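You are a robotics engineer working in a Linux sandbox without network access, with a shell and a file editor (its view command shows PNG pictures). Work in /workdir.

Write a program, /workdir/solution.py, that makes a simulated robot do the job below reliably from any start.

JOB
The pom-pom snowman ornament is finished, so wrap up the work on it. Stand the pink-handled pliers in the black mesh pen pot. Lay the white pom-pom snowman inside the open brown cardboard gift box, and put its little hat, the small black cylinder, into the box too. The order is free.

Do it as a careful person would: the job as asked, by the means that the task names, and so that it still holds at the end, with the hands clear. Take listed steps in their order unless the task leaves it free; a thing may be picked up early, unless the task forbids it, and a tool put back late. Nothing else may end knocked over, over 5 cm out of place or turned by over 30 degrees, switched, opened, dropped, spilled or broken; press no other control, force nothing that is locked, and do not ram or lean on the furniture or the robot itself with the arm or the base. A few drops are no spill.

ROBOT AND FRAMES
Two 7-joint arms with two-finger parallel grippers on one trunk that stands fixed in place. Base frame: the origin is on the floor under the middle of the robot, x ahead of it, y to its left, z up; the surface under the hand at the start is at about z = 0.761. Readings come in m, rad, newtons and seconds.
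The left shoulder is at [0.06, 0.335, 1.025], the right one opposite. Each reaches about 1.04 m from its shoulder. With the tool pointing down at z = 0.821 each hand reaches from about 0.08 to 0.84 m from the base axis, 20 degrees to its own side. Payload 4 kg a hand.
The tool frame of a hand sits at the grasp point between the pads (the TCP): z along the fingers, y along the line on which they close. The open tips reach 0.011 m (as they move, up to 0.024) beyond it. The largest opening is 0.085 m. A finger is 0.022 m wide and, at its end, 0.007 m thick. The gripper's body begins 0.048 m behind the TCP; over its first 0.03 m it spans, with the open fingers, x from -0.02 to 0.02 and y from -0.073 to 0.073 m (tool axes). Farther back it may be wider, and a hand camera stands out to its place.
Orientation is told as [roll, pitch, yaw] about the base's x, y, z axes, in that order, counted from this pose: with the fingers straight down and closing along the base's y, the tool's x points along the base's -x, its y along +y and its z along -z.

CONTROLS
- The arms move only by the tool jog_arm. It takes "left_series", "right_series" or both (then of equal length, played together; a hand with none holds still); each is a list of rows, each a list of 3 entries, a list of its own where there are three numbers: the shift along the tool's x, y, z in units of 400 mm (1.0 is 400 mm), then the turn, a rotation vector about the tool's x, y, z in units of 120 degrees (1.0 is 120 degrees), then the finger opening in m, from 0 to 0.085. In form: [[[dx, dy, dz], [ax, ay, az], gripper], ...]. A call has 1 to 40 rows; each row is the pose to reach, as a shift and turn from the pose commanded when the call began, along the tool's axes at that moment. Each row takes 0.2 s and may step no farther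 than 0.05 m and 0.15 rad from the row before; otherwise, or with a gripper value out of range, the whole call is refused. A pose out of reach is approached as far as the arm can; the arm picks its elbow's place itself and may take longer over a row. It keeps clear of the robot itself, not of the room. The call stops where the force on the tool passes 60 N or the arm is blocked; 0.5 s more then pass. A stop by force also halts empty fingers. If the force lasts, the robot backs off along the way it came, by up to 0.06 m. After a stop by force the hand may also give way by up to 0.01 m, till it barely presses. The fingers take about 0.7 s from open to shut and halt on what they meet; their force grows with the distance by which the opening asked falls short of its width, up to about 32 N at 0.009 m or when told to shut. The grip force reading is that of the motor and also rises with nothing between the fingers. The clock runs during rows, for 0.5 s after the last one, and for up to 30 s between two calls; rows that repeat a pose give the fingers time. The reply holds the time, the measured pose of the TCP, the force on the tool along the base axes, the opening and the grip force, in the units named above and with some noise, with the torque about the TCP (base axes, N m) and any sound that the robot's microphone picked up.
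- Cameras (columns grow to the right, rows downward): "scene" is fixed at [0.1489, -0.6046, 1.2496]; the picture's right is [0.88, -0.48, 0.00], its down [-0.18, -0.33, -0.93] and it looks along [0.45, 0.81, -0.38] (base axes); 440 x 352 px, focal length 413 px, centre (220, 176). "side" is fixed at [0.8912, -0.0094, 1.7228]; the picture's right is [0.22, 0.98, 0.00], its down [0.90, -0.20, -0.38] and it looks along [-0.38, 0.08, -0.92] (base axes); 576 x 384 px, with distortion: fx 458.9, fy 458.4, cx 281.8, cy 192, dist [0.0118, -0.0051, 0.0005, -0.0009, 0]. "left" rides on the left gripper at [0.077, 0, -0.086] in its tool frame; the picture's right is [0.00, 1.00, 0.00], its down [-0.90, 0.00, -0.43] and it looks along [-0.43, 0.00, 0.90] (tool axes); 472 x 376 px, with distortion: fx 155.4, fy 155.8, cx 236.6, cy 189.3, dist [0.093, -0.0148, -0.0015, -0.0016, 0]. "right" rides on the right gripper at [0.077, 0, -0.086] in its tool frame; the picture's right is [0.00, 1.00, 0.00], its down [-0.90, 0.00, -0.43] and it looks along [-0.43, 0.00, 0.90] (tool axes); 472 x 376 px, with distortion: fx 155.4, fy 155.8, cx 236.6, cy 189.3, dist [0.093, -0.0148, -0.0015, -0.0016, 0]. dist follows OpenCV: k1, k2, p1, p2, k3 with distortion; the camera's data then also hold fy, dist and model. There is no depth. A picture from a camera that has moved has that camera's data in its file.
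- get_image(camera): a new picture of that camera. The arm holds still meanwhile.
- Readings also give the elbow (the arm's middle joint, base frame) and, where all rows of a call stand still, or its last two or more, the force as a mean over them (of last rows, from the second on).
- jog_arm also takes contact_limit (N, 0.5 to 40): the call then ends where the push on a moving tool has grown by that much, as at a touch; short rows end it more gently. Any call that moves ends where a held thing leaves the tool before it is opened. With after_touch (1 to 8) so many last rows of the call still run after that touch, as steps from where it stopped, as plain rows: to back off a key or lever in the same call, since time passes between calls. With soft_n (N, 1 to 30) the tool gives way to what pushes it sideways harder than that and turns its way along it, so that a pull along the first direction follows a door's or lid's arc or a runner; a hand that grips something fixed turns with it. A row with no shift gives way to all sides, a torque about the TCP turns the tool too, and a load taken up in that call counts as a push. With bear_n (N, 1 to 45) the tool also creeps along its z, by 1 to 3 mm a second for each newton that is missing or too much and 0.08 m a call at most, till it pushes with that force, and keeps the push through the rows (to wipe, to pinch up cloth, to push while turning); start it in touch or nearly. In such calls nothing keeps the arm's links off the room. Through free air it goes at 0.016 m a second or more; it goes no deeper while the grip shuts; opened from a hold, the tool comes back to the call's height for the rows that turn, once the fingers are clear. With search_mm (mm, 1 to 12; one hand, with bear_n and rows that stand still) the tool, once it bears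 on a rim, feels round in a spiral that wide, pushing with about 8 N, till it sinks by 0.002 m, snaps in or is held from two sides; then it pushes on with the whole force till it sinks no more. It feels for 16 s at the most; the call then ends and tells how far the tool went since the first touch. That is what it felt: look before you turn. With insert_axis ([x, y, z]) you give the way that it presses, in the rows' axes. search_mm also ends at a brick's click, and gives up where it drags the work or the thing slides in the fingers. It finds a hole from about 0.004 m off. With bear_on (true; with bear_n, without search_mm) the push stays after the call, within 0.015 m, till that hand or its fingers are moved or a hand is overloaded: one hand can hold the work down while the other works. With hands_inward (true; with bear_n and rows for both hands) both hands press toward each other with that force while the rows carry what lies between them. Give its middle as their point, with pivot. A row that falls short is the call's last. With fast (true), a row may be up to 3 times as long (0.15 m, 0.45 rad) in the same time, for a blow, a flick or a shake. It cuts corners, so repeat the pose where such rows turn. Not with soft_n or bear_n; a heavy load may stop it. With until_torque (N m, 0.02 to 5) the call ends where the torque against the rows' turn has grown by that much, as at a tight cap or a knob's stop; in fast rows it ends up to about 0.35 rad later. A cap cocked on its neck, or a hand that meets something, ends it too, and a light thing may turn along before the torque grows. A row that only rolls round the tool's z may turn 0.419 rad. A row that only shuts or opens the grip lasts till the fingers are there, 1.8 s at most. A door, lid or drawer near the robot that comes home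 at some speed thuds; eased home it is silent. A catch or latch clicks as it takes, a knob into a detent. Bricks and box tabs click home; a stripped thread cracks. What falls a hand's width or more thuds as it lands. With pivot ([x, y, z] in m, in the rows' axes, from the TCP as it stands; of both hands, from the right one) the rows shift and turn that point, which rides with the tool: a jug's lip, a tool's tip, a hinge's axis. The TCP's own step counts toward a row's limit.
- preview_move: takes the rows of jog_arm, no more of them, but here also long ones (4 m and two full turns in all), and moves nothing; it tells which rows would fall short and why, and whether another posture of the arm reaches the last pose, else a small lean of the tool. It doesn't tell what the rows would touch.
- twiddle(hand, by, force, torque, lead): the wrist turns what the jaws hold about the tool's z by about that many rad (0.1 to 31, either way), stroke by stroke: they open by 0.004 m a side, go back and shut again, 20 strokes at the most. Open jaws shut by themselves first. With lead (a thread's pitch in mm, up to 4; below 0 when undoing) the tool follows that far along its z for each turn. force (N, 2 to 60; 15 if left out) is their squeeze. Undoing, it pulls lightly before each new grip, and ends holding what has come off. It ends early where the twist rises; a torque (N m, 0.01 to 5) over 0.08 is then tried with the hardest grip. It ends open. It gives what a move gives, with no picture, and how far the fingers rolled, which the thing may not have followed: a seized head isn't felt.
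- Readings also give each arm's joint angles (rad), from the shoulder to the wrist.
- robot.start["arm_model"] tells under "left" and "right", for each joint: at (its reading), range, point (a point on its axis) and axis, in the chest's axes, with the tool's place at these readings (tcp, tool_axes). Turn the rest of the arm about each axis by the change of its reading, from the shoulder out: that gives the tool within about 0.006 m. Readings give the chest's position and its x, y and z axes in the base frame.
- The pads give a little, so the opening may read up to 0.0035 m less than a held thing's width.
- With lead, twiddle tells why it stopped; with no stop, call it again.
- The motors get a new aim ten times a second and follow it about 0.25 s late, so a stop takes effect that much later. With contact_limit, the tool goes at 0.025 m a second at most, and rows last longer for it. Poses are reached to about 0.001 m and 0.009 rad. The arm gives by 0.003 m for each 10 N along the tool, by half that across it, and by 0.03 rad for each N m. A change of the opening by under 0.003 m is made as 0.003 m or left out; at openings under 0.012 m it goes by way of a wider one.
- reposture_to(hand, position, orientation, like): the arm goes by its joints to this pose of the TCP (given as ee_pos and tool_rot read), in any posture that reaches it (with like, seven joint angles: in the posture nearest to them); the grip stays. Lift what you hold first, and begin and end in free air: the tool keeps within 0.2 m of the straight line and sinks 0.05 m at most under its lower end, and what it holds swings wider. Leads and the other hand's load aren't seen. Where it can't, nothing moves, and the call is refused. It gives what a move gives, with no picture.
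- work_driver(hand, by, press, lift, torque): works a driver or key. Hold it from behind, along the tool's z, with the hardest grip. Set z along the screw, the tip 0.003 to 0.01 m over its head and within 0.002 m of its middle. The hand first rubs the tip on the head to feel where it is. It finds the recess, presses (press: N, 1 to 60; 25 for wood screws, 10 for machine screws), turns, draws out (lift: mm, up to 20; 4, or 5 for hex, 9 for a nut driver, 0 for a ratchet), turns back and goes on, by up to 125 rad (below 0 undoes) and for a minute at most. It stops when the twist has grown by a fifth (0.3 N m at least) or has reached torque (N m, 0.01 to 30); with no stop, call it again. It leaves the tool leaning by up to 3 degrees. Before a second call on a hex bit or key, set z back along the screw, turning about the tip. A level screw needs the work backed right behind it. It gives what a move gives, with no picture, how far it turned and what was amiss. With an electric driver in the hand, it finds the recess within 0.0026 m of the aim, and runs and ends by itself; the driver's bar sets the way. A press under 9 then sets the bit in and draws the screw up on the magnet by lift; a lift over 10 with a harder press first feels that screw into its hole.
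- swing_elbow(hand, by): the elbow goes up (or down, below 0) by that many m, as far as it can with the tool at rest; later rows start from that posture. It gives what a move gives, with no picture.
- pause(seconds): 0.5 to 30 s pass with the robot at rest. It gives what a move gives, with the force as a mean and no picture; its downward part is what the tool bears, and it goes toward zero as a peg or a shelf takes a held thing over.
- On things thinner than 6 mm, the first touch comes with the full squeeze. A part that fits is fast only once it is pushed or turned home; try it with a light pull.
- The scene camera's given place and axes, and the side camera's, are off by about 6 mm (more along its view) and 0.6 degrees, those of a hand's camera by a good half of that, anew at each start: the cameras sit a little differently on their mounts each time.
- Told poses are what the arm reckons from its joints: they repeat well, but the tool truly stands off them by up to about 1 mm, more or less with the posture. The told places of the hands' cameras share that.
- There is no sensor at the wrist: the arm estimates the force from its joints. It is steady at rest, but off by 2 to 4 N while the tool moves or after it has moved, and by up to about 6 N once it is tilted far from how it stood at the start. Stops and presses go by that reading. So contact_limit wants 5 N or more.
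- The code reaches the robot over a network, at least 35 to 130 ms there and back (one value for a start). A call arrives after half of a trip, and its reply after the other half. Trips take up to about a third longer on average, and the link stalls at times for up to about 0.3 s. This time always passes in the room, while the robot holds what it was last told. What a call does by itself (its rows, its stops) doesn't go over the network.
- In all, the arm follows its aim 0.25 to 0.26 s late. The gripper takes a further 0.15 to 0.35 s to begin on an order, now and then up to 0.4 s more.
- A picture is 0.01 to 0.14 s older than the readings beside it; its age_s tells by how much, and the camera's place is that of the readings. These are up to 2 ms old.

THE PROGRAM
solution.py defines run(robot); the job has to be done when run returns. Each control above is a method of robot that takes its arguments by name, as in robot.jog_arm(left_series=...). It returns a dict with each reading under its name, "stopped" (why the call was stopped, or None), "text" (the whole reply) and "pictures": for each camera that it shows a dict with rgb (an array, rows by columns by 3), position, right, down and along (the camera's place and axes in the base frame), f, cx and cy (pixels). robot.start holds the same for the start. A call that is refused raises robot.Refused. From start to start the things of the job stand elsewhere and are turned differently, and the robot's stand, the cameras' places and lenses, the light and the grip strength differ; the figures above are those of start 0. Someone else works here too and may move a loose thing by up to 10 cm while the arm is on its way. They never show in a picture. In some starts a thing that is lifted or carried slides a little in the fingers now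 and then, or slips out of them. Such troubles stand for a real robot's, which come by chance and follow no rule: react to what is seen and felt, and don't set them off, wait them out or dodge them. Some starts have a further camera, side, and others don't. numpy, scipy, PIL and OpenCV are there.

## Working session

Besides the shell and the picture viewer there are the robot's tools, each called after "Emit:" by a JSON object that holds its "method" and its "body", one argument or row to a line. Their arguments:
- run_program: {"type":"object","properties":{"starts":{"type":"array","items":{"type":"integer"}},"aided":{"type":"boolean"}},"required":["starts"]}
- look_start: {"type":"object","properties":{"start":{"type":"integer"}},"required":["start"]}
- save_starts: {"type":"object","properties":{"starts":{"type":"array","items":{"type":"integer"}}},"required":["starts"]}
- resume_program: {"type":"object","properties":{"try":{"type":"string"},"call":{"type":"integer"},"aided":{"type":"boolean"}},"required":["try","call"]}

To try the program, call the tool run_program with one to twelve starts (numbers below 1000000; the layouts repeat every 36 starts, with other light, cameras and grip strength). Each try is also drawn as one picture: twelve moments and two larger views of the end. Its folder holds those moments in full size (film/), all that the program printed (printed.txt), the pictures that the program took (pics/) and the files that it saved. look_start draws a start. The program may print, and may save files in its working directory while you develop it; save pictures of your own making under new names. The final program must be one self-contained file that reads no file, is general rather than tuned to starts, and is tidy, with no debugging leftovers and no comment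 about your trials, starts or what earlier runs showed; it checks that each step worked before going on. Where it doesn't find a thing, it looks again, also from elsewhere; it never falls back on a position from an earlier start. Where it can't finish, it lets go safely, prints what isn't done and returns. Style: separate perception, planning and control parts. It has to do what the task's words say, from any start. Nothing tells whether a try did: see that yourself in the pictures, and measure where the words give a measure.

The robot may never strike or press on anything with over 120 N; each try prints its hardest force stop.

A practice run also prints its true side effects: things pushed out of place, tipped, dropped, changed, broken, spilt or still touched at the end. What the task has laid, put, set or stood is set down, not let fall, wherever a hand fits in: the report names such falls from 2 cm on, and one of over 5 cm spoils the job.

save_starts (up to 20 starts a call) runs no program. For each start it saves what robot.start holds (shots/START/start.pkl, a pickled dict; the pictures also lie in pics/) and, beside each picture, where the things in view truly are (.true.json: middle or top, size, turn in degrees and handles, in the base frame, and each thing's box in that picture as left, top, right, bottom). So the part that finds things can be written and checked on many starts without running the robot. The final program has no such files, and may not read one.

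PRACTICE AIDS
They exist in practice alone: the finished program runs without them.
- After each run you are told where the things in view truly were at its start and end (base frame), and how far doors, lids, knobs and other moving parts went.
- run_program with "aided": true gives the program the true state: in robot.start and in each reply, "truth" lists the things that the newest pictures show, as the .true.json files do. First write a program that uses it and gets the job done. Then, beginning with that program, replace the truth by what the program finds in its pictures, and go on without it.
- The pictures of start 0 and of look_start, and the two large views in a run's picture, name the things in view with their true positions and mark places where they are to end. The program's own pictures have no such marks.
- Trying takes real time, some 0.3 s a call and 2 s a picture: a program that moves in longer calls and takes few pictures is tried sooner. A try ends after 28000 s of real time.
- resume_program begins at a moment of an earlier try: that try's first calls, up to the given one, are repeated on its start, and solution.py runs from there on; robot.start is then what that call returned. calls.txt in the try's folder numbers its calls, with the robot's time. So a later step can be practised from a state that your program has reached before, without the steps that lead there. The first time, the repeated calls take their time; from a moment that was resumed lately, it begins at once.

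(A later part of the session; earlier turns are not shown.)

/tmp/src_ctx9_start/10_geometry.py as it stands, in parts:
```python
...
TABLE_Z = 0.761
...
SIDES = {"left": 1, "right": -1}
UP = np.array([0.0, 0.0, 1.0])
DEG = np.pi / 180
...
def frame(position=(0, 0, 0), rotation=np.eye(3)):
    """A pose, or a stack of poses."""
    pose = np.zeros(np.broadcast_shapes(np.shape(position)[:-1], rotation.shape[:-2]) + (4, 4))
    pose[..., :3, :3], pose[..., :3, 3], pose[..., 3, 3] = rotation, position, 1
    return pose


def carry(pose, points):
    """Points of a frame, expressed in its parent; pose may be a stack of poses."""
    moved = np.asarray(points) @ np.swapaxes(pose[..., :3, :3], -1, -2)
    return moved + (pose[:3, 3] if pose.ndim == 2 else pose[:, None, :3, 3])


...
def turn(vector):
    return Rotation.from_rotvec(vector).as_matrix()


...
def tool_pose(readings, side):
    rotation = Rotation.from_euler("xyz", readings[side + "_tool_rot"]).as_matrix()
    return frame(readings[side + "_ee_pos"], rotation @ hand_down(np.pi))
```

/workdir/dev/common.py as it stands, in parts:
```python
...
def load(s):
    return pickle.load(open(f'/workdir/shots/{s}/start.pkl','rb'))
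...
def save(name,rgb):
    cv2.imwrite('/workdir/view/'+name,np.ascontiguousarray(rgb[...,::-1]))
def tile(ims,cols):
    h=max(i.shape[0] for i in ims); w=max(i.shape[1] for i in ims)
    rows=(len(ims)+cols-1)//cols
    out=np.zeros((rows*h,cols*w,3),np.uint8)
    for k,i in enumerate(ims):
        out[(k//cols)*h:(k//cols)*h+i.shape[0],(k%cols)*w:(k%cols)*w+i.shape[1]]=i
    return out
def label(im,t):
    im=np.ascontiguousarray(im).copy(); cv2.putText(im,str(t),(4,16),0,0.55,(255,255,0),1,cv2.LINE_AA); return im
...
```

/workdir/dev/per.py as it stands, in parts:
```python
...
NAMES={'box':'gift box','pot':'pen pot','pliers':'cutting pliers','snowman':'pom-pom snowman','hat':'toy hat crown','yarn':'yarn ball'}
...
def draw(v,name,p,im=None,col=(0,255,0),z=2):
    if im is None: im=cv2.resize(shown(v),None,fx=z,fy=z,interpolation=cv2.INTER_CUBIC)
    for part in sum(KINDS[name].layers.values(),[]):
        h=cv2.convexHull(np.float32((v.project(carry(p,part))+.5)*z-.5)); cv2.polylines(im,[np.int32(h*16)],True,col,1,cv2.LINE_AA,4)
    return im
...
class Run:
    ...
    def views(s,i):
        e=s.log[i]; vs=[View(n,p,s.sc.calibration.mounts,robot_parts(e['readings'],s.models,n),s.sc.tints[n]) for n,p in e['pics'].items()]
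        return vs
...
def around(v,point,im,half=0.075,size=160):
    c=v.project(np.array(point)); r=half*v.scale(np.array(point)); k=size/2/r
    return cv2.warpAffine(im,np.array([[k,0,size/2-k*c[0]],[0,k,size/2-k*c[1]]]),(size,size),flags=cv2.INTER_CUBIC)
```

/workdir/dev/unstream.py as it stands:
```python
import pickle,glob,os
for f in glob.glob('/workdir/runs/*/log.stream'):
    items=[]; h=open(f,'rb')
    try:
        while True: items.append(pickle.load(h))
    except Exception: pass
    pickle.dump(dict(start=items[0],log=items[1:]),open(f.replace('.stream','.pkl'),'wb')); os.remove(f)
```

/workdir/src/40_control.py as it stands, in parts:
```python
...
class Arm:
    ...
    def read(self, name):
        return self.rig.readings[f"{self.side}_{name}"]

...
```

Emit:
{"method": "run_program", "body": {
  "starts": [260,261,262,263,264,265,266,267,268,269,270,271],
  "aided": true
}}

```text
start 260: the program ran to its end; ended at 214 s after 134 calls; force stops 0; side effects: none; picture: runs/036_start260/film.png
truly, at the start (base frame, m): cutting pliers middle [0.551, 0.026, 0.766], turned 173.0 degrees; pen pot middle [0.82, 0.181, 0.81], turned -53.0 degrees; pom-pom snowman middle [0.685, -0.178, 0.784]; gift box top [0.74, -0.06, 0.765], turned 0.0 degrees; toy hat crown middle [0.529, -0.115, 0.772], turned 150.0 degrees; gift box middle [0.74, -0.06, 0.796], turned 0.0 degrees; checked ribbon middle [0.557, 0.147, 0.766], its own corners [[0.548, 0.173, 0.763], [0.525, 0.095, 0.761], [0.526, 0.095, 0.77], [0.548, 0.173, 0.772]], 36% lying open; ribbon spool middle [0.564, 0.15, 0.767], turned -24.0 degrees; pliers handle middle [0.552, 0.048, 0.766], turned to -0.0 degrees (shut 0.0, open 38.0); pipe cleaner middle [0.629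, 0.155, 0.763]; grey second winding arch middle [0.613, 0.237, 0.769], turned to 0.0 degrees (shut 0.0, open 120.0); pom-pom maker middle [0.619, 0.25, 0.771], turned -15.0 degrees; grey first winding arch middle [0.624, 0.262, 0.769], turned to -0.0 degrees (shut 0.0, open 120.0); glue gun middle [0.706, -0.258, 0.81], turned 48.0 degrees; brown second winding arch middle [0.626, 0.293, 0.769], turned to -0.0 degrees (shut 0.0, open 120.0); pipe cleaner middle [0.676, 0.05, 0.763]
truly, at the end (base frame, m): cutting pliers middle [0.827, 0.168, 0.835], turned -177.0 degrees; pen pot middle [0.82, 0.181, 0.81], turned -53.0 degrees; pom-pom snowman middle [0.749, -0.062, 0.789]; gift box top [0.74, -0.06, 0.765], turned 0.0 degrees; toy hat crown middle [0.763, -0.038, 0.776], turned -10.0 degrees; gift box middle [0.74, -0.06, 0.796], turned 0.0 degrees
truly, parts that move: pliers handle turns from 0 (shut) to 38 (open) degrees: -0 at the start, -0 to -0 on the way, -0 at the end; grey second winding arch turns from 0 (shut) to 120 (open) degrees: 0 at the start, 0 to 0 on the way, 0 at the end; grey first winding arch turns from 0 (shut) to 120 (open) degrees: -0 at the start, -0 to -0 on the way, -0 at the end; brown second winding arch turns from 0 (shut) to 120 (open) degrees: -0 at the start, -0 to -0 on the way, -0 at the end; brown first winding arch turns from 0 (shut) to 120 (open) degrees: 0 at the start, 0 to 0 on the way, 0 at the end; wire stand turns from 0 (shut) to 100 (open) degrees: -0 at the start, -0 to -0 on the way, -0 at the end; glue gun trigger turns from 0 (shut) to 16 (open) degrees: -0 at the start, -0 to -0 on the way, -0 at the end; heat switch slides from 0 (shut) to 5 (open) mm: -0 at the start, -0 to -0 on the way, -0 at the end
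Setback with the pliers: the left hand did not get through (stopped in row 3 (left hand): the held thing left the tool; the commanded pose is now the measured one).
Done: the hat into the box.
Done: the snowman into the box.
Done: the pliers into the pot.
t 214 looks 43 cpu 55 mem 236

start 261: the program ran to its end; ended at 182 s after 116 calls; force stops 0; side effects: none; picture: runs/036_start261/film.png
truly, at the start (base frame, m): cutting pliers middle [0.567, 0.106, 0.766], turned 130.0 degrees; pen pot middle [0.868, 0.011, 0.81], turned 138.0 degrees; pom-pom snowman middle [0.536, -0.151, 0.784]; gift box top [0.684, -0.117, 0.765], turned -42.0 degrees; toy hat crown middle [0.346, -0.026, 0.772], turned -63.0 degrees; gift box middle [0.684, -0.117, 0.796], turned -42.0 degrees; glue gun middle [0.494, -0.222, 0.81], turned 3.0 degrees; glue gun trigger middle [0.479, -0.223, 0.791], turned to -0.0 degrees (shut 0.0, open 16.0); pliers handle middle [0.582, 0.121, 0.766], turned to -0.0 degrees (shut 0.0, open 38.0); drip tile middle [0.572, -0.23, 0.763], turned -87.0 degrees; checked ribbon middle [0.674, 0.17, 0.766], its own corners [[0.687, 0.194, 0.763], [0.615, 0.156, 0.761], [0.616, 0.155, 0.77], [0.687, 0.194, 0.772]], 36% lying open; ribbon spool middle [0.682, 0.167, 0.767], turned -69.0 degrees; pipe cleaner middle [0.691, 0.017, 0.763]; pipe cleaner middle [0.731, 0.125, 0.763]
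truly, at the end (base frame, m): cutting pliers middle [0.882, -0.005, 0.843], turned 162.0 degrees; pen pot middle [0.868, 0.012, 0.81], turned 138.0 degrees; pom-pom snowman middle [0.684, -0.121, 0.789]; gift box top [0.684, -0.117, 0.765], turned -42.0 degrees; toy hat crown middle [0.712, -0.113, 0.776], turned -49.0 degrees; gift box middle [0.684, -0.117, 0.796], turned -42.0 degrees
truly, parts that move: glue gun trigger turns from 0 (shut) to 16 (open) degrees: -0 at the start, -0 to -0 on the way, -0 at the end; pliers handle turns from 0 (shut) to 38 (open) degrees: -0 at the start, -0 to -0 on the way, 0 at the end; grey second winding arch turns from 0 (shut) to 120 (open) degrees: 0 at the start, 0 to 0 on the way, 0 at the end; grey first winding arch turns from 0 (shut) to 120 (open) degrees: -0 at the start, -0 to -0 on the way, -0 at the end; brown second winding arch turns from 0 (shut) to 120 (open) degrees: -0 at the start, -0 to -0 on the way, -0 at the end; wire stand turns from 0 (shut) to 100 (open) degrees: -0 at the start, -0 to -0 on the way, -0 at the end; heat switch slides from 0 (shut) to 5 (open) mm: -0 at the start, -0 to -0 on the way, -0 at the end; brown first winding arch turns from 0 (shut) to 120 (open) degrees: 0 at the start, 0 to 0 on the way, 0 at the end
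Done: the hat into the box.
Done: the snowman into the box.
Done: the pliers into the pot.
t 182 looks 38 cpu 50 mem 231

start 262: the program ran to its end; ended at 202 s after 133 calls; force stops 0; side effects: none; picture: runs/036_start262/film.png
truly, at the start (base frame, m): cutting pliers middle [0.674, 0.15, 0.766], turned -66.0 degrees; pen pot middle [0.995, 0.014, 0.81], turned -38.0 degrees; pom-pom snowman middle [0.642, -0.115, 0.784]; gift box top [0.746, -0.069, 0.765], turned -69.0 degrees; toy hat crown middle [0.566, 0.079, 0.772], turned -132.0 degrees; gift box middle [0.746, -0.069, 0.796], turned -69.0 degrees; glue gun middle [0.6, -0.187, 0.81], turned 3.0 degrees; glue gun trigger middle [0.585, -0.188, 0.791], turned to -0.0 degrees (shut 0.0, open 16.0); drip tile middle [0.678, -0.195, 0.763], turned -87.0 degrees
truly, at the end (base frame, m): cutting pliers middle [1.006, -0.002, 0.841], turned 155.0 degrees; pen pot middle [0.995, 0.014, 0.81], turned -38.0 degrees; pom-pom snowman middle [0.756, -0.085, 0.803]; toy hat crown middle [0.736, -0.066, 0.776], turned -171.0 degrees; gift box middle [0.746, -0.07, 0.796], turned -69.0 degrees
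truly, parts that move: glue gun trigger turns from 0 (shut) to 16 (open) degrees: -0 at the start, -0 to -0 on the way, -0 at the end; pliers handle turns from 0 (shut) to 38 (open) degrees: 0 at the start, 0 to 0.2 on the way, 0.2 at the end; grey second winding arch turns from 0 (shut) to 120 (open) degrees: 0 at the start, 0 to 0 on the way, 0 at the end; wire stand turns from 0 (shut) to 100 (open) degrees: -0 at the start, -0 to -0 on the way, -0 at the end; heat switch slides from 0 (shut) to 5 (open) mm: -0 at the start, -0 to -0 on the way, -0 at the end; grey first winding arch turns from 0 (shut) to 120 (open) degrees: -0 at the start, -0 to -0 on the way, -0 at the end; brown second winding arch turns from 0 (shut) to 120 (open) degrees: -0 at the start, -0 to -0 on the way, -0 at the end; brown first winding arch turns from 0 (shut) to 120 (open) degrees: 0 at the start, 0 to 0 on the way, 0 at the end
Setback with the hat: the cameras show the hat out of place.
Done: the hat into the box.
Done: the snowman into the box.
Done: the pliers into the pot.
t 202 looks 44 cpu 55 mem 240

start 263: the program ran to its end; ended at 201 s after 133 calls; force stops 0; side effects: none; picture: runs/036_start263/film.png
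truly, at the start (base frame, m): cutting pliers middle [0.53, -0.006, 0.766], turned 41.0 degrees; pen pot middle [0.787, 0.225, 0.81], turned 64.0 degrees; pom-pom snowman middle [0.685, -0.178, 0.784]; gift box top [0.74, -0.06, 0.765], turned 0.0 degrees; toy hat crown middle [0.461, -0.258, 0.772], turned 123.0 degrees; gift box middle [0.74, -0.06, 0.796], turned 0.0 degrees; checked ribbon middle [0.557, 0.147, 0.766], its own corners [[0.548, 0.173, 0.763], [0.525, 0.095, 0.761], [0.526, 0.095, 0.77], [0.548, 0.173, 0.772]], 36% lying open; ribbon spool middle [0.564, 0.15, 0.767], turned -24.0 degrees; grey second winding arch middle [0.613, 0.237, 0.769], turned to 0.0 degrees (shut 0.0, open 120.0); pliers handle middle [0.546, -0.022, 0.766], turned to -0.0 degrees (shut 0.0, open 38.0); pipe cleaner middle [0.629, 0.155, 0.763]; pom-pom maker middle [0.619, 0.25, 0.771], turned -15.0 degrees; grey first winding arch middle [0.624, 0.262, 0.769], turned to -0.0 degrees (shut 0.0, open 120.0); brown second winding arch middle [0.626, 0.293, 0.769], turned to -0.0 degrees (shut 0.0, open 120.0); pom-pom maker middle [0.642, 0.297, 0.771], turned -70.0 degrees
truly, at the end (base frame, m): cutting pliers middle [0.78, 0.216, 0.834], turned -1.0 degrees; pen pot middle [0.787, 0.225, 0.81], turned 64.0 degrees; pom-pom snowman middle [0.722, -0.062, 0.79]; gift box top [0.737, -0.06, 0.765], turned 0.0 degrees; toy hat crown middle [0.752, -0.038, 0.777], turned -127.0 degrees; gift box middle [0.737, -0.06, 0.796], turned 0.0 degrees
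truly, parts that move: grey second winding arch turns from 0 (shut) to 120 (open) degrees: 0 at the start, 0 to 0 on the way, 0 at the end; pliers handle turns from 0 (shut) to 38 (open) degrees: -0 at the start, -0 to -0 on the way, -0 at the end; grey first winding arch turns from 0 (shut) to 120 (open) degrees: -0 at the start, -0 to -0 on the way, -0 at the end; brown second winding arch turns from 0 (shut) to 120 (open) degrees: -0 at the start, -0 to -0 on the way, -0 at the end; brown first winding arch turns from 0 (shut) to 120 (open) degrees: 0 at the start, 0 to 0 on the way, 0 at the end; glue gun trigger turns from 0 (shut) to 16 (open) degrees: -0 at the start, -0 to -0 on the way, -0 at the end; wire stand turns from 0 (shut) to 100 (open) degrees: -0 at the start, -0 to -0 on the way, -0 at the end; heat switch slides from 0 (shut) to 5 (open) mm: -0 at the start, -0 to -0 on the way, -0 at the end
Setback with the hat: the right hand did not get through (stopped in row 6 (right hand): the held thing left the tool; the commanded pose is now the measured one).
Done: the hat into the box.
Done: the snowman into the box.
Done: the pliers into the pot.
t 201 looks 44 cpu 54 mem 232

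start 264: the program ran to its end; ended at 184 s after 118 calls; force stops 0; side effects: none; picture: runs/036_start264/film.png
truly, at the start (base frame, m): cutting pliers middle [0.625, 0.25, 0.766], turned 46.0 degrees; pen pot middle [0.897, -0.019, 0.81], turned -139.0 degrees; pom-pom snowman middle [0.536, -0.151, 0.784]; gift box top [0.656, -0.136, 0.765], turned 122.0 degrees; toy hat crown middle [0.493, -0.043, 0.772], turned -158.0 degrees; gift box middle [0.656, -0.136, 0.796], turned 122.0 degrees; glue gun middle [0.494, -0.222, 0.81], turned 3.0 degrees; glue gun trigger middle [0.479, -0.223, 0.791], turned to -0.0 degrees (shut 0.0, open 16.0); drip tile middle [0.572, -0.23, 0.763], turned -87.0 degrees; pliers handle middle [0.641, 0.236, 0.766], turned to -0.0 degrees (shut 0.0, open 38.0); checked ribbon middle [0.674, 0.17, 0.766], its own corners [[0.687, 0.194, 0.763], [0.615, 0.156, 0.761], [0.616, 0.155, 0.77], [0.687, 0.194, 0.772]], 36% lying open; ribbon spool middle [0.682, 0.167, 0.767], turned -69.0 degrees
truly, at the end (base frame, m): cutting pliers middle [0.911, -0.033, 0.842], turned 164.0 degrees; pen pot middle [0.897, -0.019, 0.81], turned -138.0 degrees; pom-pom snowman middle [0.663, -0.148, 0.789]; gift box top [0.656, -0.136, 0.765], turned 122.0 degrees; toy hat crown middle [0.667, -0.113, 0.776], turned -124.0 degrees; gift box middle [0.656, -0.136, 0.796], turned 122.0 degrees
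truly, parts that move: glue gun trigger turns from 0 (shut) to 16 (open) degrees: -0 at the start, -0 to -0 on the way, -0 at the end; pliers handle turns from 0 (shut) to 38 (open) degrees: -0 at the start, -0 to -0 on the way, -0 at the end; grey second winding arch turns from 0 (shut) to 120 (open) degrees: 0 at the start, 0 to 0 on the way, 0 at the end; grey first winding arch turns from 0 (shut) to 120 (open) degrees: -0 at the start, -0 to -0 on the way, -0 at the end; brown second winding arch turns from 0 (shut) to 120 (open) degrees: -0 at the start, -0 to -0 on the way, -0 at the end; wire stand turns from 0 (shut) to 100 (open) degrees: -0 at the start, -0 to -0 on the way, -0 at the end; heat switch slides from 0 (shut) to 5 (open) mm: -0 at the start, -0 to -0 on the way, -0 at the end; brown first winding arch turns from 0 (shut) to 120 (open) degrees: 0 at the start, 0 to 0 on the way, 0 at the end
Done: the hat into the box.
Done: the snowman into the box.
Done: the pliers into the pot.
t 184 looks 38 cpu 52 mem 222

start 265: the program ran to its end; ended at 174 s after 110 calls; force stops 0; side effects: none; picture: runs/036_start265/film.png
truly, at the start (base frame, m): cutting pliers middle [0.399, 0.563, 0.766], turned 127.0 degrees; pen pot middle [0.668, 0.77, 0.81], turned -87.0 degrees; pom-pom snowman middle [0.535, 0.372, 0.784]; gift box top [0.607, 0.467, 0.765], turned -4.0 degrees; toy hat crown middle [0.464, 0.458, 0.772], turned 93.0 degrees; gift box middle [0.607, 0.467, 0.796], turned -4.0 degrees; pliers handle middle [0.415, 0.578, 0.766], turned to -0.0 degrees (shut 0.0, open 38.0); pipe cleaner middle [0.526, 0.6, 0.763]; ribbon spool middle [0.414, 0.7, 0.767], turned -24.0 degrees; checked ribbon middle [0.407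, 0.697, 0.766], its own corners [[0.398, 0.723, 0.763], [0.375, 0.645, 0.761], [0.376, 0.645, 0.77], [0.398, 0.723, 0.772]], 36% lying open; pipe cleaner middle [0.479, 0.705, 0.763]; grey second winding arch middle [0.464, 0.787, 0.769], turned to 0.0 degrees (shut 0.0, open 120.0); pom-pom maker middle [0.469, 0.8, 0.771], turned -15.0 degrees; glue gun trigger middle [0.547, 0.281, 0.791], turned to -0.0 degrees (shut 0.0, open 16.0); glue gun middle [0.556, 0.292, 0.81], turned 48.0 degrees; grey first winding arch middle [0.474, 0.812, 0.769], turned to -0.0 degrees (shut 0.0, open 120.0)
truly, at the end (base frame, m): cutting pliers middle [0.687, 0.773, 0.842], turned -152.0 degrees; pen pot middle [0.668, 0.77, 0.81], turned -88.0 degrees; pom-pom snowman middle [0.595, 0.465, 0.79]; gift box top [0.607, 0.467, 0.765], turned -4.0 degrees; toy hat crown middle [0.627, 0.493, 0.776], turned 2.0 degrees; gift box middle [0.607, 0.467, 0.796], turned -4.0 degrees
truly, parts that move: pliers handle turns from 0 (shut) to 38 (open) degrees: -0 at the start, -0 to -0 on the way, -0 at the end; grey second winding arch turns from 0 (shut) to 120 (open) degrees: 0 at the start, 0 to 0 on the way, 0 at the end; glue gun trigger turns from 0 (shut) to 16 (open) degrees: -0 at the start, -0 to -0 on the way, -0 at the end; grey first winding arch turns from 0 (shut) to 120 (open) degrees: -0 at the start, -0 to -0 on the way, -0 at the end; brown second winding arch turns from 0 (shut) to 120 (open) degrees: -0 at the start, -0 to -0 on the way, -0 at the end; wire stand turns from 0 (shut) to 100 (open) degrees: -0 at the start, -0 to -0 on the way, -0 at the end; heat switch slides from 0 (shut) to 5 (open) mm: -0 at the start, -0 to -0 on the way, -0 at the end;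 brown first winding arch turns from 0 (shut) to 120 (open) degrees: 0 at the start, 0 to 0 on the way, 0 at the end
Done: the hat into the box.
Done: the snowman into the box.
Done: the pliers into the pot.
t 174 looks 36 cpu 51 mem 234

start 266: the program ran to its end; ended at 208 s after 134 calls; force stops 0; side effects: none; picture: runs/036_start266/film.png
truly, at the start (base frame, m): cutting pliers middle [0.733, 0.067, 0.767], turned -5.0 degrees; pen pot middle [0.814, 0.214, 0.81], turned -150.0 degrees; pom-pom snowman middle [0.685, -0.178, 0.784]; gift box top [0.724, -0.073, 0.766], turned 30.0 degrees; toy hat crown middle [0.56, -0.155, 0.772], turned -44.0 degrees; gift box middle [0.724, -0.073, 0.797], turned 30.0 degrees; glue gun middle [0.706, -0.258, 0.81], turned 48.0 degrees; glue gun trigger middle [0.697, -0.269, 0.791], turned to -0.0 degrees (shut 0.0, open 16.0); checked ribbon middle [0.557, 0.147, 0.766], its own corners [[0.548, 0.173, 0.763], [0.525, 0.095, 0.761], [0.526, 0.095, 0.77], [0.548, 0.173, 0.772]], 37% lying open; ribbon spool middle [0.564, 0.15, 0.767], turned -24.0 degrees
truly, at the end (base frame, m): cutting pliers middle [0.833, 0.22, 0.842], turned 178.0 degrees; pen pot middle [0.814, 0.214, 0.81], turned -150.0 degrees; pom-pom snowman middle [0.715, -0.082, 0.791]; gift box top [0.724, -0.073, 0.766], turned 30.0 degrees; toy hat crown middle [0.752, -0.086, 0.776], turned 35.0 degrees; gift box middle [0.724, -0.074, 0.797], turned 30.0 degrees
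truly, parts that move: glue gun trigger turns from 0 (shut) to 16 (open) degrees: -0 at the start, -0 to -0 on the way, -0 at the end; grey second winding arch turns from 0 (shut) to 120 (open) degrees: 0 at the start, 0 to 0 on the way, 0 at the end; grey first winding arch turns from 0 (shut) to 120 (open) degrees: -0 at the start, -0 to -0 on the way, -0 at the end; brown second winding arch turns from 0 (shut) to 120 (open) degrees: -0 at the start, -0 to -0 on the way, -0 at the end; brown first winding arch turns from 0 (shut) to 120 (open) degrees: 0 at the start, 0 to 0 on the way, 0 at the end; pliers handle turns from 0 (shut) to 38 (open) degrees: 0.1 at the start, -0 to 1 on the way, -0 at the end; wire stand turns from 0 (shut) to 100 (open) degrees: -0 at the start, -0 to -0 on the way, -0 at the end; heat switch slides from 0 (shut) to 5 (open) mm: -0 at the start, -0 to -0 on the way, -0 at the end
Setback with the pliers: the left hand did not get through (stopped in row 7 (left hand): the held thing left the tool; the commanded pose is now the measured one).
Done: the hat into the box.
Done: the snowman into the box.
Done: the pliers into the pot.
t 208 looks 43 cpu 53 mem 237

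start 267: the program ran to its end; ended at 203 s after 133 calls; force stops 0; side effects: none; picture: runs/036_start267/film.png
truly, at the start (base frame, m): cutting pliers middle [0.605, 0.14, 0.766], turned 122.0 degrees; pen pot middle [0.882, 0.049, 0.81], turned 12.0 degrees; pom-pom snowman middle [0.571, -0.115, 0.784]; gift box top [0.693, -0.071, 0.765], turned -45.0 degrees; toy hat crown middle [0.469, -0.039, 0.772], turned -38.0 degrees; gift box middle [0.693, -0.071, 0.796], turned -45.0 degrees; glue gun middle [0.529, -0.187, 0.81], turned 3.0 degrees; glue gun trigger middle [0.514, -0.188, 0.791], turned to -0.0 degrees (shut 0.0, open 16.0); pliers handle middle [0.623, 0.152, 0.766], turned to -0.0 degrees (shut 0.0, open 38.0); drip tile middle [0.607, -0.195, 0.763], turned -87.0 degrees
truly, at the end (base frame, m): cutting pliers middle [0.872, 0.046, 0.834], turned -28.0 degrees; pen pot middle [0.883, 0.049, 0.81], turned 12.0 degrees; pom-pom snowman middle [0.701, -0.088, 0.789]; gift box top [0.693, -0.071, 0.765], turned -45.0 degrees; toy hat crown middle [0.7, -0.048, 0.776], turned -71.0 degrees; gift box middle [0.693, -0.071, 0.796], turned -45.0 degrees
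truly, parts that move: glue gun trigger turns from 0 (shut) to 16 (open) degrees: -0 at the start, -0 to -0 on the way, -0 at the end; pliers handle turns from 0 (shut) to 38 (open) degrees: -0 at the start, -0 to -0 on the way, -0 at the end; grey second winding arch turns from 0 (shut) to 120 (open) degrees: 0 at the start, 0 to 0 on the way, 0 at the end; grey first winding arch turns from 0 (shut) to 120 (open) degrees: -0 at the start, -0 to -0 on the way, -0 at the end; brown second winding arch turns from 0 (shut) to 120 (open) degrees: -0 at the start, -0 to -0 on the way, -0 at the end; wire stand turns from 0 (shut) to 100 (open) degrees: -0 at the start, -0 to -0 on the way, -0 at the end; heat switch slides from 0 (shut) to 5 (open) mm: -0 at the start, -0 to -0 on the way, -0 at the end; brown first winding arch turns from 0 (shut) to 120 (open) degrees: 0 at the start, 0 to 0 on the way, 0 at the end
Setback with the hat: the cameras show the hat out of place.
Done: the hat into the box.
Done: the snowman into the box.
Done: the pliers into the pot.
t 203 looks 44 cpu 61 mem 241

start 268: the program ran to its end; ended at 170 s after 109 calls; force stops 0; side effects: none; picture: runs/036_start268/film.png
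truly, at the start (base frame, m): cutting pliers middle [0.699, -0.002, 0.766], turned -90.0 degrees; pen pot middle [0.924, -0.027, 0.81], turned 35.0 degrees; pom-pom snowman middle [0.571, -0.115, 0.784]; gift box top [0.709, -0.263, 0.765], turned 119.0 degrees; toy hat crown middle [0.361, -0.074, 0.772], turned -119.0 degrees; gift box middle [0.709, -0.263, 0.796], turned 119.0 degrees; glue gun middle [0.529, -0.187, 0.81], turned 3.0 degrees; glue gun trigger middle [0.514, -0.188, 0.791], turned to -0.0 degrees (shut 0.0, open 16.0); pliers handle middle [0.677, -0.004, 0.766], turned to -0.0 degrees (shut 0.0, open 38.0); pipe cleaner middle [0.726, 0.053, 0.763]; checked ribbon middle [0.71, 0.205, 0.766], its own corners [[0.722, 0.23, 0.763], [0.651, 0.191, 0.761], [0.651, 0.191, 0.77], [0.722, 0.23, 0.772]], 36% lying open; ribbon spool middle [0.717, 0.202, 0.767], turned -69.0 degrees
truly, at the end (base frame, m): cutting pliers middle [0.924, -0.028, 0.844], turned -86.0 degrees; pen pot middle [0.924, -0.027, 0.81], turned 35.0 degrees; pom-pom snowman middle [0.716, -0.276, 0.789]; gift box top [0.709, -0.263, 0.765], turned 119.0 degrees; toy hat crown middle [0.72, -0.24, 0.776], turned 169.0 degrees; gift box middle [0.709, -0.263, 0.796], turned 119.0 degrees
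truly, parts that move: glue gun trigger turns from 0 (shut) to 16 (open) degrees: -0 at the start, -0 to -0 on the way, -0 at the end; pliers handle turns from 0 (shut) to 38 (open) degrees: -0 at the start, -0 to -0 on the way, 0 at the end; heat switch slides from 0 (shut) to 5 (open) mm: -0 at the start, -0 to -0 on the way, -0 at the end; wire stand turns from 0 (shut) to 100 (open) degrees: -0 at the start, -0 to -0 on the way, -0 at the end; grey second winding arch turns from 0 (shut) to 120 (open) degrees: 0 at the start, 0 to 0 on the way, 0 at the end; grey first winding arch turns from 0 (shut) to 120 (open) degrees: -0 at the start, -0 to -0 on the way, -0 at the end; brown first winding arch turns from 0 (shut) to 120 (open) degrees: 0 at the start, 0 to 0 on the way, 0 at the end
Done: the hat into the box.
Done: the snowman into the box.
Done: the pliers into the pot.
t 170 looks 36 cpu 47 mem 230

start 269: the program ran to its end; ended at 175 s after 116 calls; force stops 0; side effects: none; picture: runs/036_start269/film.png
truly, at the start (base frame, m): cutting pliers middle [0.653, 0.149, 0.766], turned 98.0 degrees; pen pot middle [0.954, -0.009, 0.81], turned -22.0 degrees; pom-pom snowman middle [0.606, -0.08, 0.784]; gift box top [0.728, -0.035, 0.765], turned -45.0 degrees; toy hat crown middle [0.484, -0.088, 0.772], turned 132.0 degrees; gift box middle [0.728, -0.035, 0.796], turned -45.0 degrees; glue gun middle [0.564, -0.152, 0.81], turned 3.0 degrees; glue gun trigger middle [0.55, -0.152, 0.791], turned to -0.0 degrees (shut 0.0, open 16.0); pliers handle middle [0.674, 0.154, 0.766], turned to -0.0 degrees (shut 0.0, open 38.0); drip tile middle [0.643, -0.159, 0.763], turned -87.0 degrees; checked ribbon middle [0.745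, 0.241, 0.766], its own corners [[0.757, 0.265, 0.763], [0.686, 0.226, 0.761], [0.686, 0.226, 0.77], [0.757, 0.265, 0.772]], 36% lying open
truly, at the end (base frame, m): cutting pliers middle [0.97, -0.022, 0.842], turned 178.0 degrees; pen pot middle [0.954, -0.009, 0.81], turned -22.0 degrees; pom-pom snowman middle [0.731, -0.033, 0.789]; toy hat crown middle [0.757, -0.025, 0.776], turned 178.0 degrees; gift box middle [0.728, -0.035, 0.796], turned -45.0 degrees
truly, parts that move: glue gun trigger turns from 0 (shut) to 16 (open) degrees: -0 at the start, -0 to -0 on the way, -0 at the end; pliers handle turns from 0 (shut) to 38 (open) degrees: -0 at the start, -0 to -0 on the way, -0 at the end; grey second winding arch turns from 0 (shut) to 120 (open) degrees: 0 at the start, 0 to 0 on the way, 0 at the end; grey first winding arch turns from 0 (shut) to 120 (open) degrees: -0 at the start, -0 to -0 on the way, -0 at the end; brown second winding arch turns from 0 (shut) to 120 (open) degrees: -0 at the start, -0 to -0 on the way, -0 at the end; wire stand turns from 0 (shut) to 100 (open) degrees: -0 at the start, -0 to -0 on the way, -0 at the end; heat switch slides from 0 (shut) to 5 (open) mm: -0 at the start, -0 to -0 on the way, -0 at the end; brown first winding arch turns from 0 (shut) to 120 (open) degrees: 0 at the start, 0 to 0 on the way, 0 at the end
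Done: the hat into the box.
Done: the snowman into the box.
Done: the pliers into the pot.
t 175 looks 38 cpu 49 mem 226

start 270: the program ran to its end; ended at 223 s after 137 calls; force stops 0; side effects: none; picture: runs/036_start270/film.png
truly, at the start (base frame, m): cutting pliers middle [0.775, 0.247, 0.766], turned -140.0 degrees; pen pot middle [0.998, -0.049, 0.81], turned 96.0 degrees; pom-pom snowman middle [0.642, -0.186, 0.784]; gift box top [0.732, -0.147, 0.766], turned 154.0 degrees; toy hat crown middle [0.53, -0.079, 0.772], turned -112.0 degrees; gift box middle [0.732, -0.147, 0.797], turned 154.0 degrees; glue gun middle [0.6, -0.258, 0.81], turned 3.0 degrees; glue gun trigger middle [0.585, -0.259, 0.791], turned to -0.0 degrees (shut 0.0, open 16.0); wire stand middle [0.635, -0.256, 0.767], turned to -0.0 degrees (shut 0.0, open 100.0); drip tile middle [0.678, -0.265, 0.763], turned -87.0 degrees
truly, at the end (base frame, m): cutting pliers middle [1.019, -0.052, 0.842], turned -160.0 degrees; pen pot middle [0.998, -0.049, 0.81], turned 96.0 degrees; pom-pom snowman middle [0.722, -0.136, 0.802]; gift box middle [0.734, -0.146, 0.797], turned 155.0 degrees
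truly, parts that move: glue gun trigger turns from 0 (shut) to 16 (open) degrees: -0 at the start, -0 to -0 on the way, -0 at the end; wire stand turns from 0 (shut) to 100 (open) degrees: -0 at the start, -0 to -0 on the way, -0 at the end; pliers handle turns from 0 (shut) to 38 (open) degrees: 0 at the start, 0 to 0 on the way, -0 at the end; grey second winding arch turns from 0 (shut) to 120 (open) degrees: 0 at the start, 0 to 0 on the way, 0 at the end; heat switch slides from 0 (shut) to 5 (open) mm: -0 at the start, -0 to -0 on the way, -0 at the end; grey first winding arch turns from 0 (shut) to 120 (open) degrees: -0 at the start, -0 to -0 on the way, -0 at the end; brown second winding arch turns from 0 (shut) to 120 (open) degrees: -0 at the start, -0 to -0 on the way, -0 at the end; brown first winding arch turns from 0 (shut) to 120 (open) degrees: 0 at the start, 0 to 0 on the way, 0 at the end
Setback with the pliers: the pliers had to be moved to a better place first.
Done: the hat into the box.
Done: the snowman into the box.
Done: the pliers into the pot.
t 223 looks 44 cpu 67 mem 231

start 271: the program ran to its end; ended at 186 s after 117 calls; force stops 0; side effects: none; picture: runs/036_start271/film.png
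truly, at the start (base frame, m): cutting pliers middle [0.663, 0.279, 0.766], turned -127.0 degrees; pen pot middle [0.935, 0.121, 0.81], turned -140.0 degrees; pom-pom snowman middle [0.606, -0.08, 0.784]; gift box top [0.707, -0.056, 0.765], turned 127.0 degrees; toy hat crown middle [0.439, 0.049, 0.772], turned 3.0 degrees; gift box middle [0.707, -0.056, 0.796], turned 127.0 degrees; glue gun middle [0.564, -0.152, 0.81], turned 3.0 degrees; glue gun trigger middle [0.55, -0.152, 0.791], turned to -0.0 degrees (shut 0.0, open 16.0); pliers handle middle [0.645, 0.291, 0.766], turned to 0.0 degrees (shut 0.0, open 38.0)
truly, at the end (base frame, m): cutting pliers middle [0.952, 0.109, 0.842], turned 171.0 degrees; pen pot middle [0.935, 0.121, 0.81], turned -140.0 degrees; pom-pom snowman middle [0.707, -0.07, 0.789]; gift box top [0.707, -0.056, 0.765], turned 127.0 degrees; toy hat crown middle [0.716, -0.033, 0.776], turned -47.0 degrees; gift box middle [0.707, -0.056, 0.796], turned 127.0 degrees
truly, parts that move: glue gun trigger turns from 0 (shut) to 16 (open) degrees: -0 at the start, -0 to -0 on the way, -0 at the end; pliers handle turns from 0 (shut) to 38 (open) degrees: 0 at the start, 0 to 0 on the way, -0 at the end; grey second winding arch turns from 0 (shut) to 120 (open) degrees: 0 at the start, 0 to 0 on the way, 0 at the end; grey first winding arch turns from 0 (shut) to 120 (open) degrees: -0 at the start, -0 to -0 on the way, -0 at the end; wire stand turns from 0 (shut) to 100 (open) degrees: -0 at the start, -0 to -0 on the way, -0 at the end; heat switch slides from 0 (shut) to 5 (open) mm: -0 at the start, -0 to -0 on the way, -0 at the end; brown second winding arch turns from 0 (shut) to 120 (open) degrees: -0 at the start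, -0 to -0 on the way, -0 at the end; brown first winding arch turns from 0 (shut) to 120 (open) degrees: 0 at the start, 0 to 0 on the way, 0 at the end
Done: the hat into the box.
Done: the snowman into the box.
Done: the pliers into the pot.
t 186 looks 38 cpu 50 mem 225
```

```bash
cd /workdir && python dev/brief.py 036 | cut -c1-150 | grep -v "^==" | head -20; cat > /tmp/a.py <<'E'
exec(open('/workdir/dev/per.py').read())
ims=[]
for run,P in (('036_start262',[0.746,-0.07,0.80]),('036_start270',[0.733,-0.147,0.80])):
    R=Run(run)
    i=next(i for i,e in enumerate(R.log) if 'snowman' not in e['poses'] and not e['load'] and i>16)
    print(R.log[-1]['truth']['pom-pom snowman'])
    for j in (i-12,i-1,i):
        for v in R.views(j):
            if j==i or v.name in SIDES: ims.append(label(around(v,P,v.rgb,0.10,260),run[-3:]+' %d '%j+v.name))
    while len(ims)%5: ims.append(ims[0]*0)
save('a.png',tile(ims,5))
E
python /tmp/a.py;  sed -E 's/q \[[^]]*\] //' runs/036_start262/calls.log | cut -c1-130 | grep -E "place|plan|load" | sed -n '1,32p' | grep -E "plan|G|let_go"
```

```text
    164 pick/rise l 6  [595,30,827] [0,-7,173] F [1,0,-1] w 0.0356 0.0 stopped in row 3 (left hand): the held thing left the tool; the commanded pose 
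    148 pick l 3 G [600,84,783] [0,0,130] F [-2,-1,1] w 0.0632 0.1 stopped in row 3 (left hand): the force on the tool changed by as much as was asked
    look 8 UNCONFIRMED hat sight 1.00 agree 0.00 shift 37
    look 8 search hat 1 views NOT FOUND true [528,-2,772]
    60 place r 10  [640,-193,932] [5,21,-108] F [1,1,0] w 0.012 0.0 stopped in row 6 (right hand): the held thing left the tool; the commanded pose is
    155 pick/rise l 7  [678,61,898] [0,0,-5] F [0,0,0] w 0.0365 0.1 stopped in row 7 (left hand): the held thing left the tool; the commanded pose is 
    look 8 UNCONFIRMED hat sight 1.00 agree 0.00 shift 38
    look 8 search hat 1 views NOT FOUND true [400,9,772]
    look 21 ['right'] load snowman seen True merit 0.43 slid 22 d[11,0,-9] [0,27,0]
{'name': 'pom-pom snowman', 'centre': [0.756, -0.085, 0.803], 'corners': [[0.769, -0.123, 0.791], [0.783, -0.059, 0.806], [0.742, -0.048, 0.809], [0.732, -0.119, 0.783]], 'top_z': 0.839}
{'name': 'pom-pom snowman', 'centre': [0.722, -0.136, 0.802], 'corners': [[0.757, -0.148, 0.799], [0.756, -0.115, 0.812], [0.688, -0.112, 0.784], [0.684, -0.153, 0.789]], 'top_z': 0.84}
      plan hat ('right', 48, 'tilt', 16) 2.2s
      plan hat ('right', 48, 'tilt', 16) 1.8s
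      plan hat ('right', 48, 'tilt', 16) 2.3s
      plan hat ('right', 48, 'tilt', 16) 1.8s
89 place r 2 G [758, -56, 840] [-7, 16, -160] F [1, 1, 2] w 0.0216 12.3  
92 place r 3 G [758, -56, 799] [-7, 16, -160] F [1, 1, 2] w 0.0216 12.5  
93 place/let_go r 1  [758, -56, 800] [-7, 16, -160] F [1, 1, 1] w 0.0319 0.1  
      plan snowman ('right', 66, 'tilt', 8) 4.3s
      plan snowman ('right', 66, 'tilt', 8) 4.1s
135 place r 2 G [749, -68, 859] [1, 9, -130] F [1, 1, 0] w 0.0221 2.6  
137 place r 3 G [750, -67, 822] [1, 10, -131] F [2, 1, 5] w 0.0225 3.3  
```

View /workdir/view/a.png

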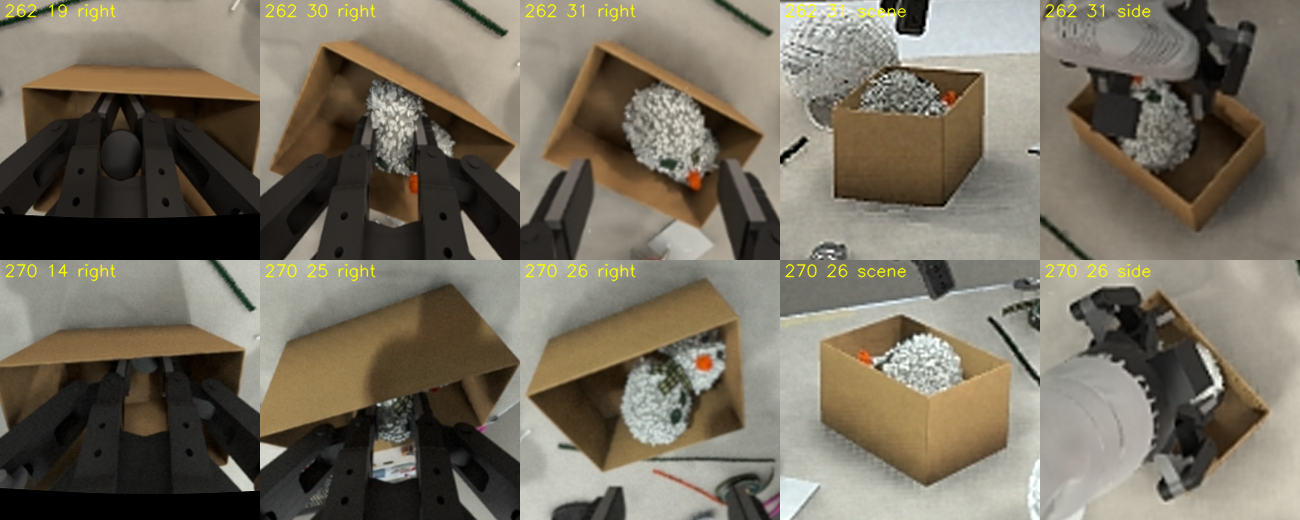

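```bash
cd /workdir && cat > dev/inbox.py <<'E'
# where hat and snowman were in the box frame: after the hat's release, and at the end
exec(open('/workdir/dev/per.py').read())
exec(open("/workdir/dev/unstream.py").read())
for d in sorted(sum([glob.glob('/workdir/runs/%s*'%a) for a in sys.argv[1:]],[])):
    try: L=pickle.load(open(d+'/log.pkl','rb'))['log']
    except Exception: continue
    def loc(e,n):
        T=e['truth']; b=T['gift box']; B=frame([*b['centre'][:2],TABLE_Z],turn(b['yaw']*DEG*UP)); return (1e3*carry(np.linalg.inv(B),T[NAMES[n]]['centre'])).round().astype(int).tolist()
    def bel(e,n): return (1e3*(np.linalg.inv(e['poses']['box'])@e['poses'][n])[:3,3]).round().astype(int).tolist() if n in e['poses'] and 'box' in e['poses'] else None
    s=[e for e in L if e['load'] and e['load']['name']=='snowman']
    if not s: continue
    T=L[-1]['truth']['pom-pom snowman']
    print(d.split('/')[-1],'hat',loc(s[0],'hat'),'bel',bel(s[0],'hat'),'end',loc(L[-1],'hat'),'snow',loc(L[-1],'snowman'),'top',T.get('top_z'),'<<<' if T['centre'][2]>0.795 else '')
E
python dev/inbox.py 036 032 030 029 | grep -E "<<<|036_start26[0-4]"; python dev/inbox.py 036 032 030 029 | wc -l
```

```text
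030_start198 hat [-13, -21, 16] bel [-13, -24, 15] end [-13, -28, 16] snow [-15, 1, 37] top 0.825 <<<
032_start198 hat [-12, -21, 16] bel [13, 24, 15] end [-12, -27, 16] snow [-14, 2, 36] top 0.824 <<<
032_start234 hat [-14, -24, 16] bel [-15, -25, 15] end [-14, -26, 16] snow [-15, 3, 37] top 0.825 <<<
036_start260 hat [23, 22, 15] bel [23, 22, 15] end [23, 22, 15] snow [9, -2, 28] top 0.82 
036_start261 hat [18, 22, 15] bel [-18, -23, 15] end [18, 22, 15] snow [3, -3, 28] top 0.82 
036_start262 hat [-3, -2, 15] bel [2, 5, 15] end [-7, -8, 15] snow [18, 4, 42] top 0.839 <<<
036_start263 hat [16, 23, 15] bel [-18, -24, 15] end [15, 22, 16] snow [-15, -2, 29] top 0.821 
036_start264 hat [14, -22, 15] bel [13, -25, 15] end [14, -22, 15] snow [-14, 0, 28] top 0.82 
036_start270 hat [-15, -20, 16] bel [-12, -22, 15] end [-18, -21, 16] snow [15, -4, 41] top 0.84 <<<
48
```

```bash
cd /workdir && sed -E 's/q \[[^]]*\] //' runs/036_start262/calls.log | cut -c1-130 | sed -n '38,62p'; cat > /tmp/a.py <<'E'
exec(open('/workdir/dev/per.py').read())
ims=[]
R=Run('036_start262')
for j in range(13,21):
    e=R.log[j]; v=[v for v in R.views(j) if v.name=='right'][0]; T=tool_pose(e['readings'],'right')
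    im=v.rgb.copy(); z=1
    if e['load']: im=draw(v,'hat',T@e['load']['in_hand'],im=im,z=1)
    ims.append(label(around(v,carry(T,[0,0,0.02]),im,0.06,300),str(j)))
    print(j,(1e3*carry(np.linalg.inv(T),e['truth']['toy hat crown']['centre'])).round(), e['load'] and (1e3*e['load']['in_hand'][:3,3]).round())
save('a.png',tile(ims,4))
E
python /tmp/a.py
```

```text
      plan hat ('right', 48, 'tilt', 16) 1.8s
68 pick r 2  [521, -4, 904] [0, 16, 180] F [0, 1, 0] w 0.0483 0.1  
   look 11 ['right'] 
70 pick r 3  [521, -4, 853] [0, 16, -180] F [1, 1, 0] w 0.0483 0.0  
   look 12 ['right'] 
72 pick r 1  [521, -3, 848] [0, 16, 180] F [0, 1, 1] w 0.0481 0.0  
75 pick r 3 G [521, -5, 793] [0, 16, 180] F [2, 1, 0] w 0.0483 0.0  
   look 13 ['right'] 
76 pick r 1  [522, -5, 794] [0, 16, 180] F [1, 0, 0] w 0.0244 24.7  
78 pick/rise r 6  [522, -4, 913] [0, 16, 180] F [0, 2, 0] w 0.0216 18.4  
   look 14 ['right'] load hat seen True merit -0.23 slid 0 d[0, 0, 0] [0, 0, 0]
82 place r 7  [758, -56, 933] [-8, 16, -160] F [0, 2, 0] w 0.0216 13.0  
   look 15 ['right', 'scene', 'side'] load hat seen True merit 0.42 slid 0 d[0, 0, 0] [0, 0, 0]
84 place r 1  [758, -57, 916] [-7, 16, -160] F [0, 1, -1] w 0.0216 12.4  
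   look 16 ['right'] load hat seen True merit 0.46 slid 0 d[0, 0, 0] [0, 0, 0]
86 place r 5  [758, -56, 876] [-7, 16, -160] F [2, 2, 1] w 0.0216 12.1  
   look 17 ['right'] load hat seen True merit 0.49 slid 0 d[0, 0, 0] [0, 0, 0]
87 place r 1  [759, -57, 874] [-7, 16, -160] F [2, 1, 2] w 0.0216 12.5  
89 place r 2 G [758, -56, 840] [-7, 16, -160] F [1, 1, 2] w 0.0216 12.3  
   look 18 ['right'] load hat seen True merit 0.54 slid 0 d[0, 0, 0] [0, 0, 0]
92 place r 3 G [758, -56, 799] [-7, 16, -160] F [1, 1, 2] w 0.0216 12.5  
   look 19 ['right'] load hat seen True merit 0.41 slid 0 d[0, 0, 0] [0, 0, 0]
93 place/let_go r 1  [758, -56, 800] [-7, 16, -160] F [1, 1, 1] w 0.0319 0.1  
96 place r 11  [758, -56, 840] [-7, 16, -160] F [2, 0, 0] w 0.0319 0.0  
98 place/rise r 4  [758, -57, 909] [-7, 16, -160] F [1, 1, -1] w 0.0319 0.0  
13 [ 1. -3. 22.] None
14 [  0.  -0. -21.] [ 0.  0. 22.]
15 [ -8.   1. -26.] [ 0.  0. 22.]
16 [ -8.  -1. -25.] [ 0.  0. 22.]
17 [ -8.  -0. -26.] [ 0.  0. 22.]
18 [ -8.  -0. -25.] [ 0.  0. 22.]
19 [ -9.  -0. -26.] [ 0.  0. 22.]
20 [-53.  20. 121.] None
```

View /workdir/view/a.png

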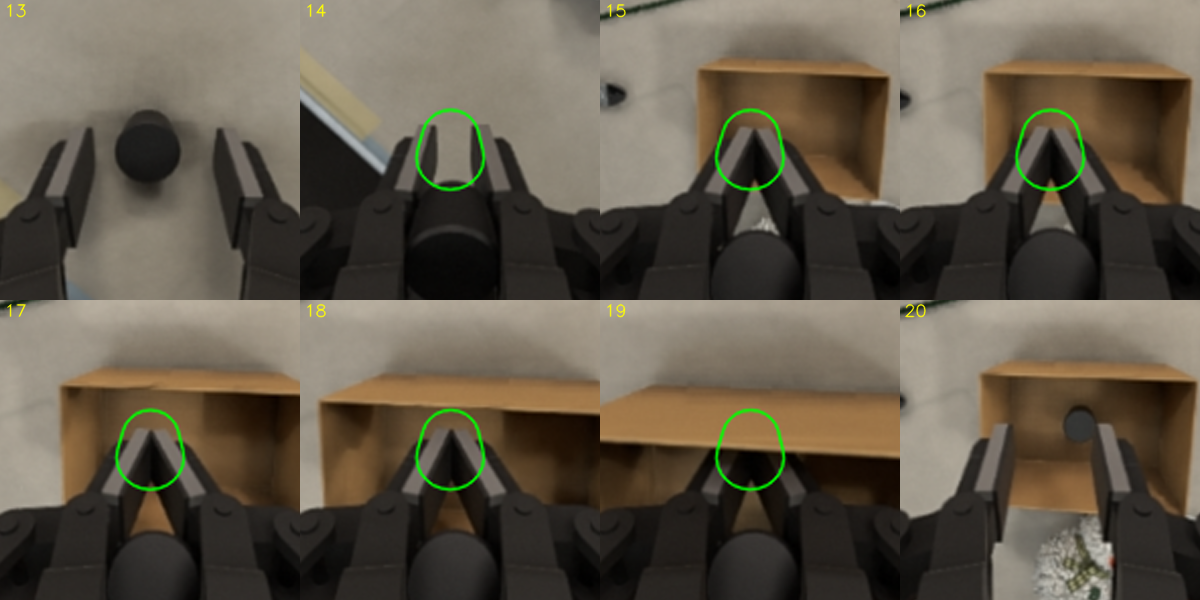

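```bash
cd /workdir && cat > dev/inhand.py <<'E'
exec(open('/workdir/dev/per.py').read())
n=0
for d in sorted(sum([glob.glob('/workdir/runs/%s*'%a) for a in sys.argv[2:]],[])):
    try: L=pickle.load(open(d+'/log.pkl','rb'))['log']
    except Exception: continue
    out=[]; name=sys.argv[1]
    for i,e in enumerate(L):
        if e['load'] and e['load']['name']==name:
            s=e['load']['side']; T=tool_pose(e['readings'],s); p=carry(np.linalg.inv(T),e['truth'][NAMES[name]]['centre'])
            out.append((i,(1e3*(p-e['load']['in_hand'][:3,3])).round().astype(int).tolist(),round(1e3*e['readings'][s+'_grip_width'],1),round(e['readings'][s+'_grasp_force'])))
    n+=1
    if any(np.linalg.norm(o[1])>5 for o in out): print(d.split('/')[-1],out)
    else: W=[(o[2],o[3]) for o in out]; print('ok',min(W)[0],max(W)[0],min(w[1] for w in W),max(w[1] for w in W),end=' | ')
print(n)
E
python dev/inhand.py hat 021 023 029 030 032 035 036 | sed 's/| 0/\n0/g' | cut -c1-420
```

```text
ok 24.4 24.4 30 31 | ok 24.4 24.4 34 35 | ok 24.3 24.7 41 41 | ok 24.8 24.8 32 33 | ok 24.8 24.8 22 23 
021_start170 [(9, [-2, 1, -4], 24.4, 34), (10, [-3, 0, -5], 24.4, 34), (11, [-2, 0, -5], 24.4, 34), (12, [-3, 0, -5], 24.4, 34), (13, [-4, 0, -5], 24.4, 34), (14, [-3, 0, -6], 24.4, 34)]
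ok 24.8 24.8 41 42 | ok 24.8 24.8 39 40 | ok 24.4 24.4 39 39 | ok 24.3 24.3 30 30 | ok 24.7 24.7 27 28 | ok 24.4 24.4 41 42 | ok 24.5 24.8 30 30 | ok 24.8 24.8 41 42 | ok 24.4 24.4 42 42 | ok 24.8 24.8 36 37 | ok 24.5 24.8 23 24 | ok 24.8 24.8 42 43 | ok 24.8 24.8 32 33 | ok 24.4 24.4 40 42 
023_start186 [(14, [0, 1, 0], 24.9, 23), (25, [6, 0, -2], 22.0, 22), (26, [7, 1, -3], 22.0, 21), (27, [7, 1, -2], 22.0, 21), (28, [6, 1, -3], 22.0, 22), (29, [7, 1, -3], 22.0, 22), (30, [6, 1, -2], 22.0, 21)]
ok 23.6 24.8 41 42 | ok 24.3 24.3 28 29 | ok 24.8 24.8 24 24 | ok 24.3 24.3 33 34 | ok 24.5 24.5 32 33 | ok 25.0 25.0 37 38 | Traceback (most recent call last):
  File "/workdir/dev/inhand.py", line 13, in <module>
    else: W=[(o[2],o[3]) for o in out]; print('ok',min(W)[0],max(W)[0],min(w[1] for w in W),max(w[1] for w in W),end=' | ')
                                                   ~~~^^^
ValueError: min() iterable argument is empty
```

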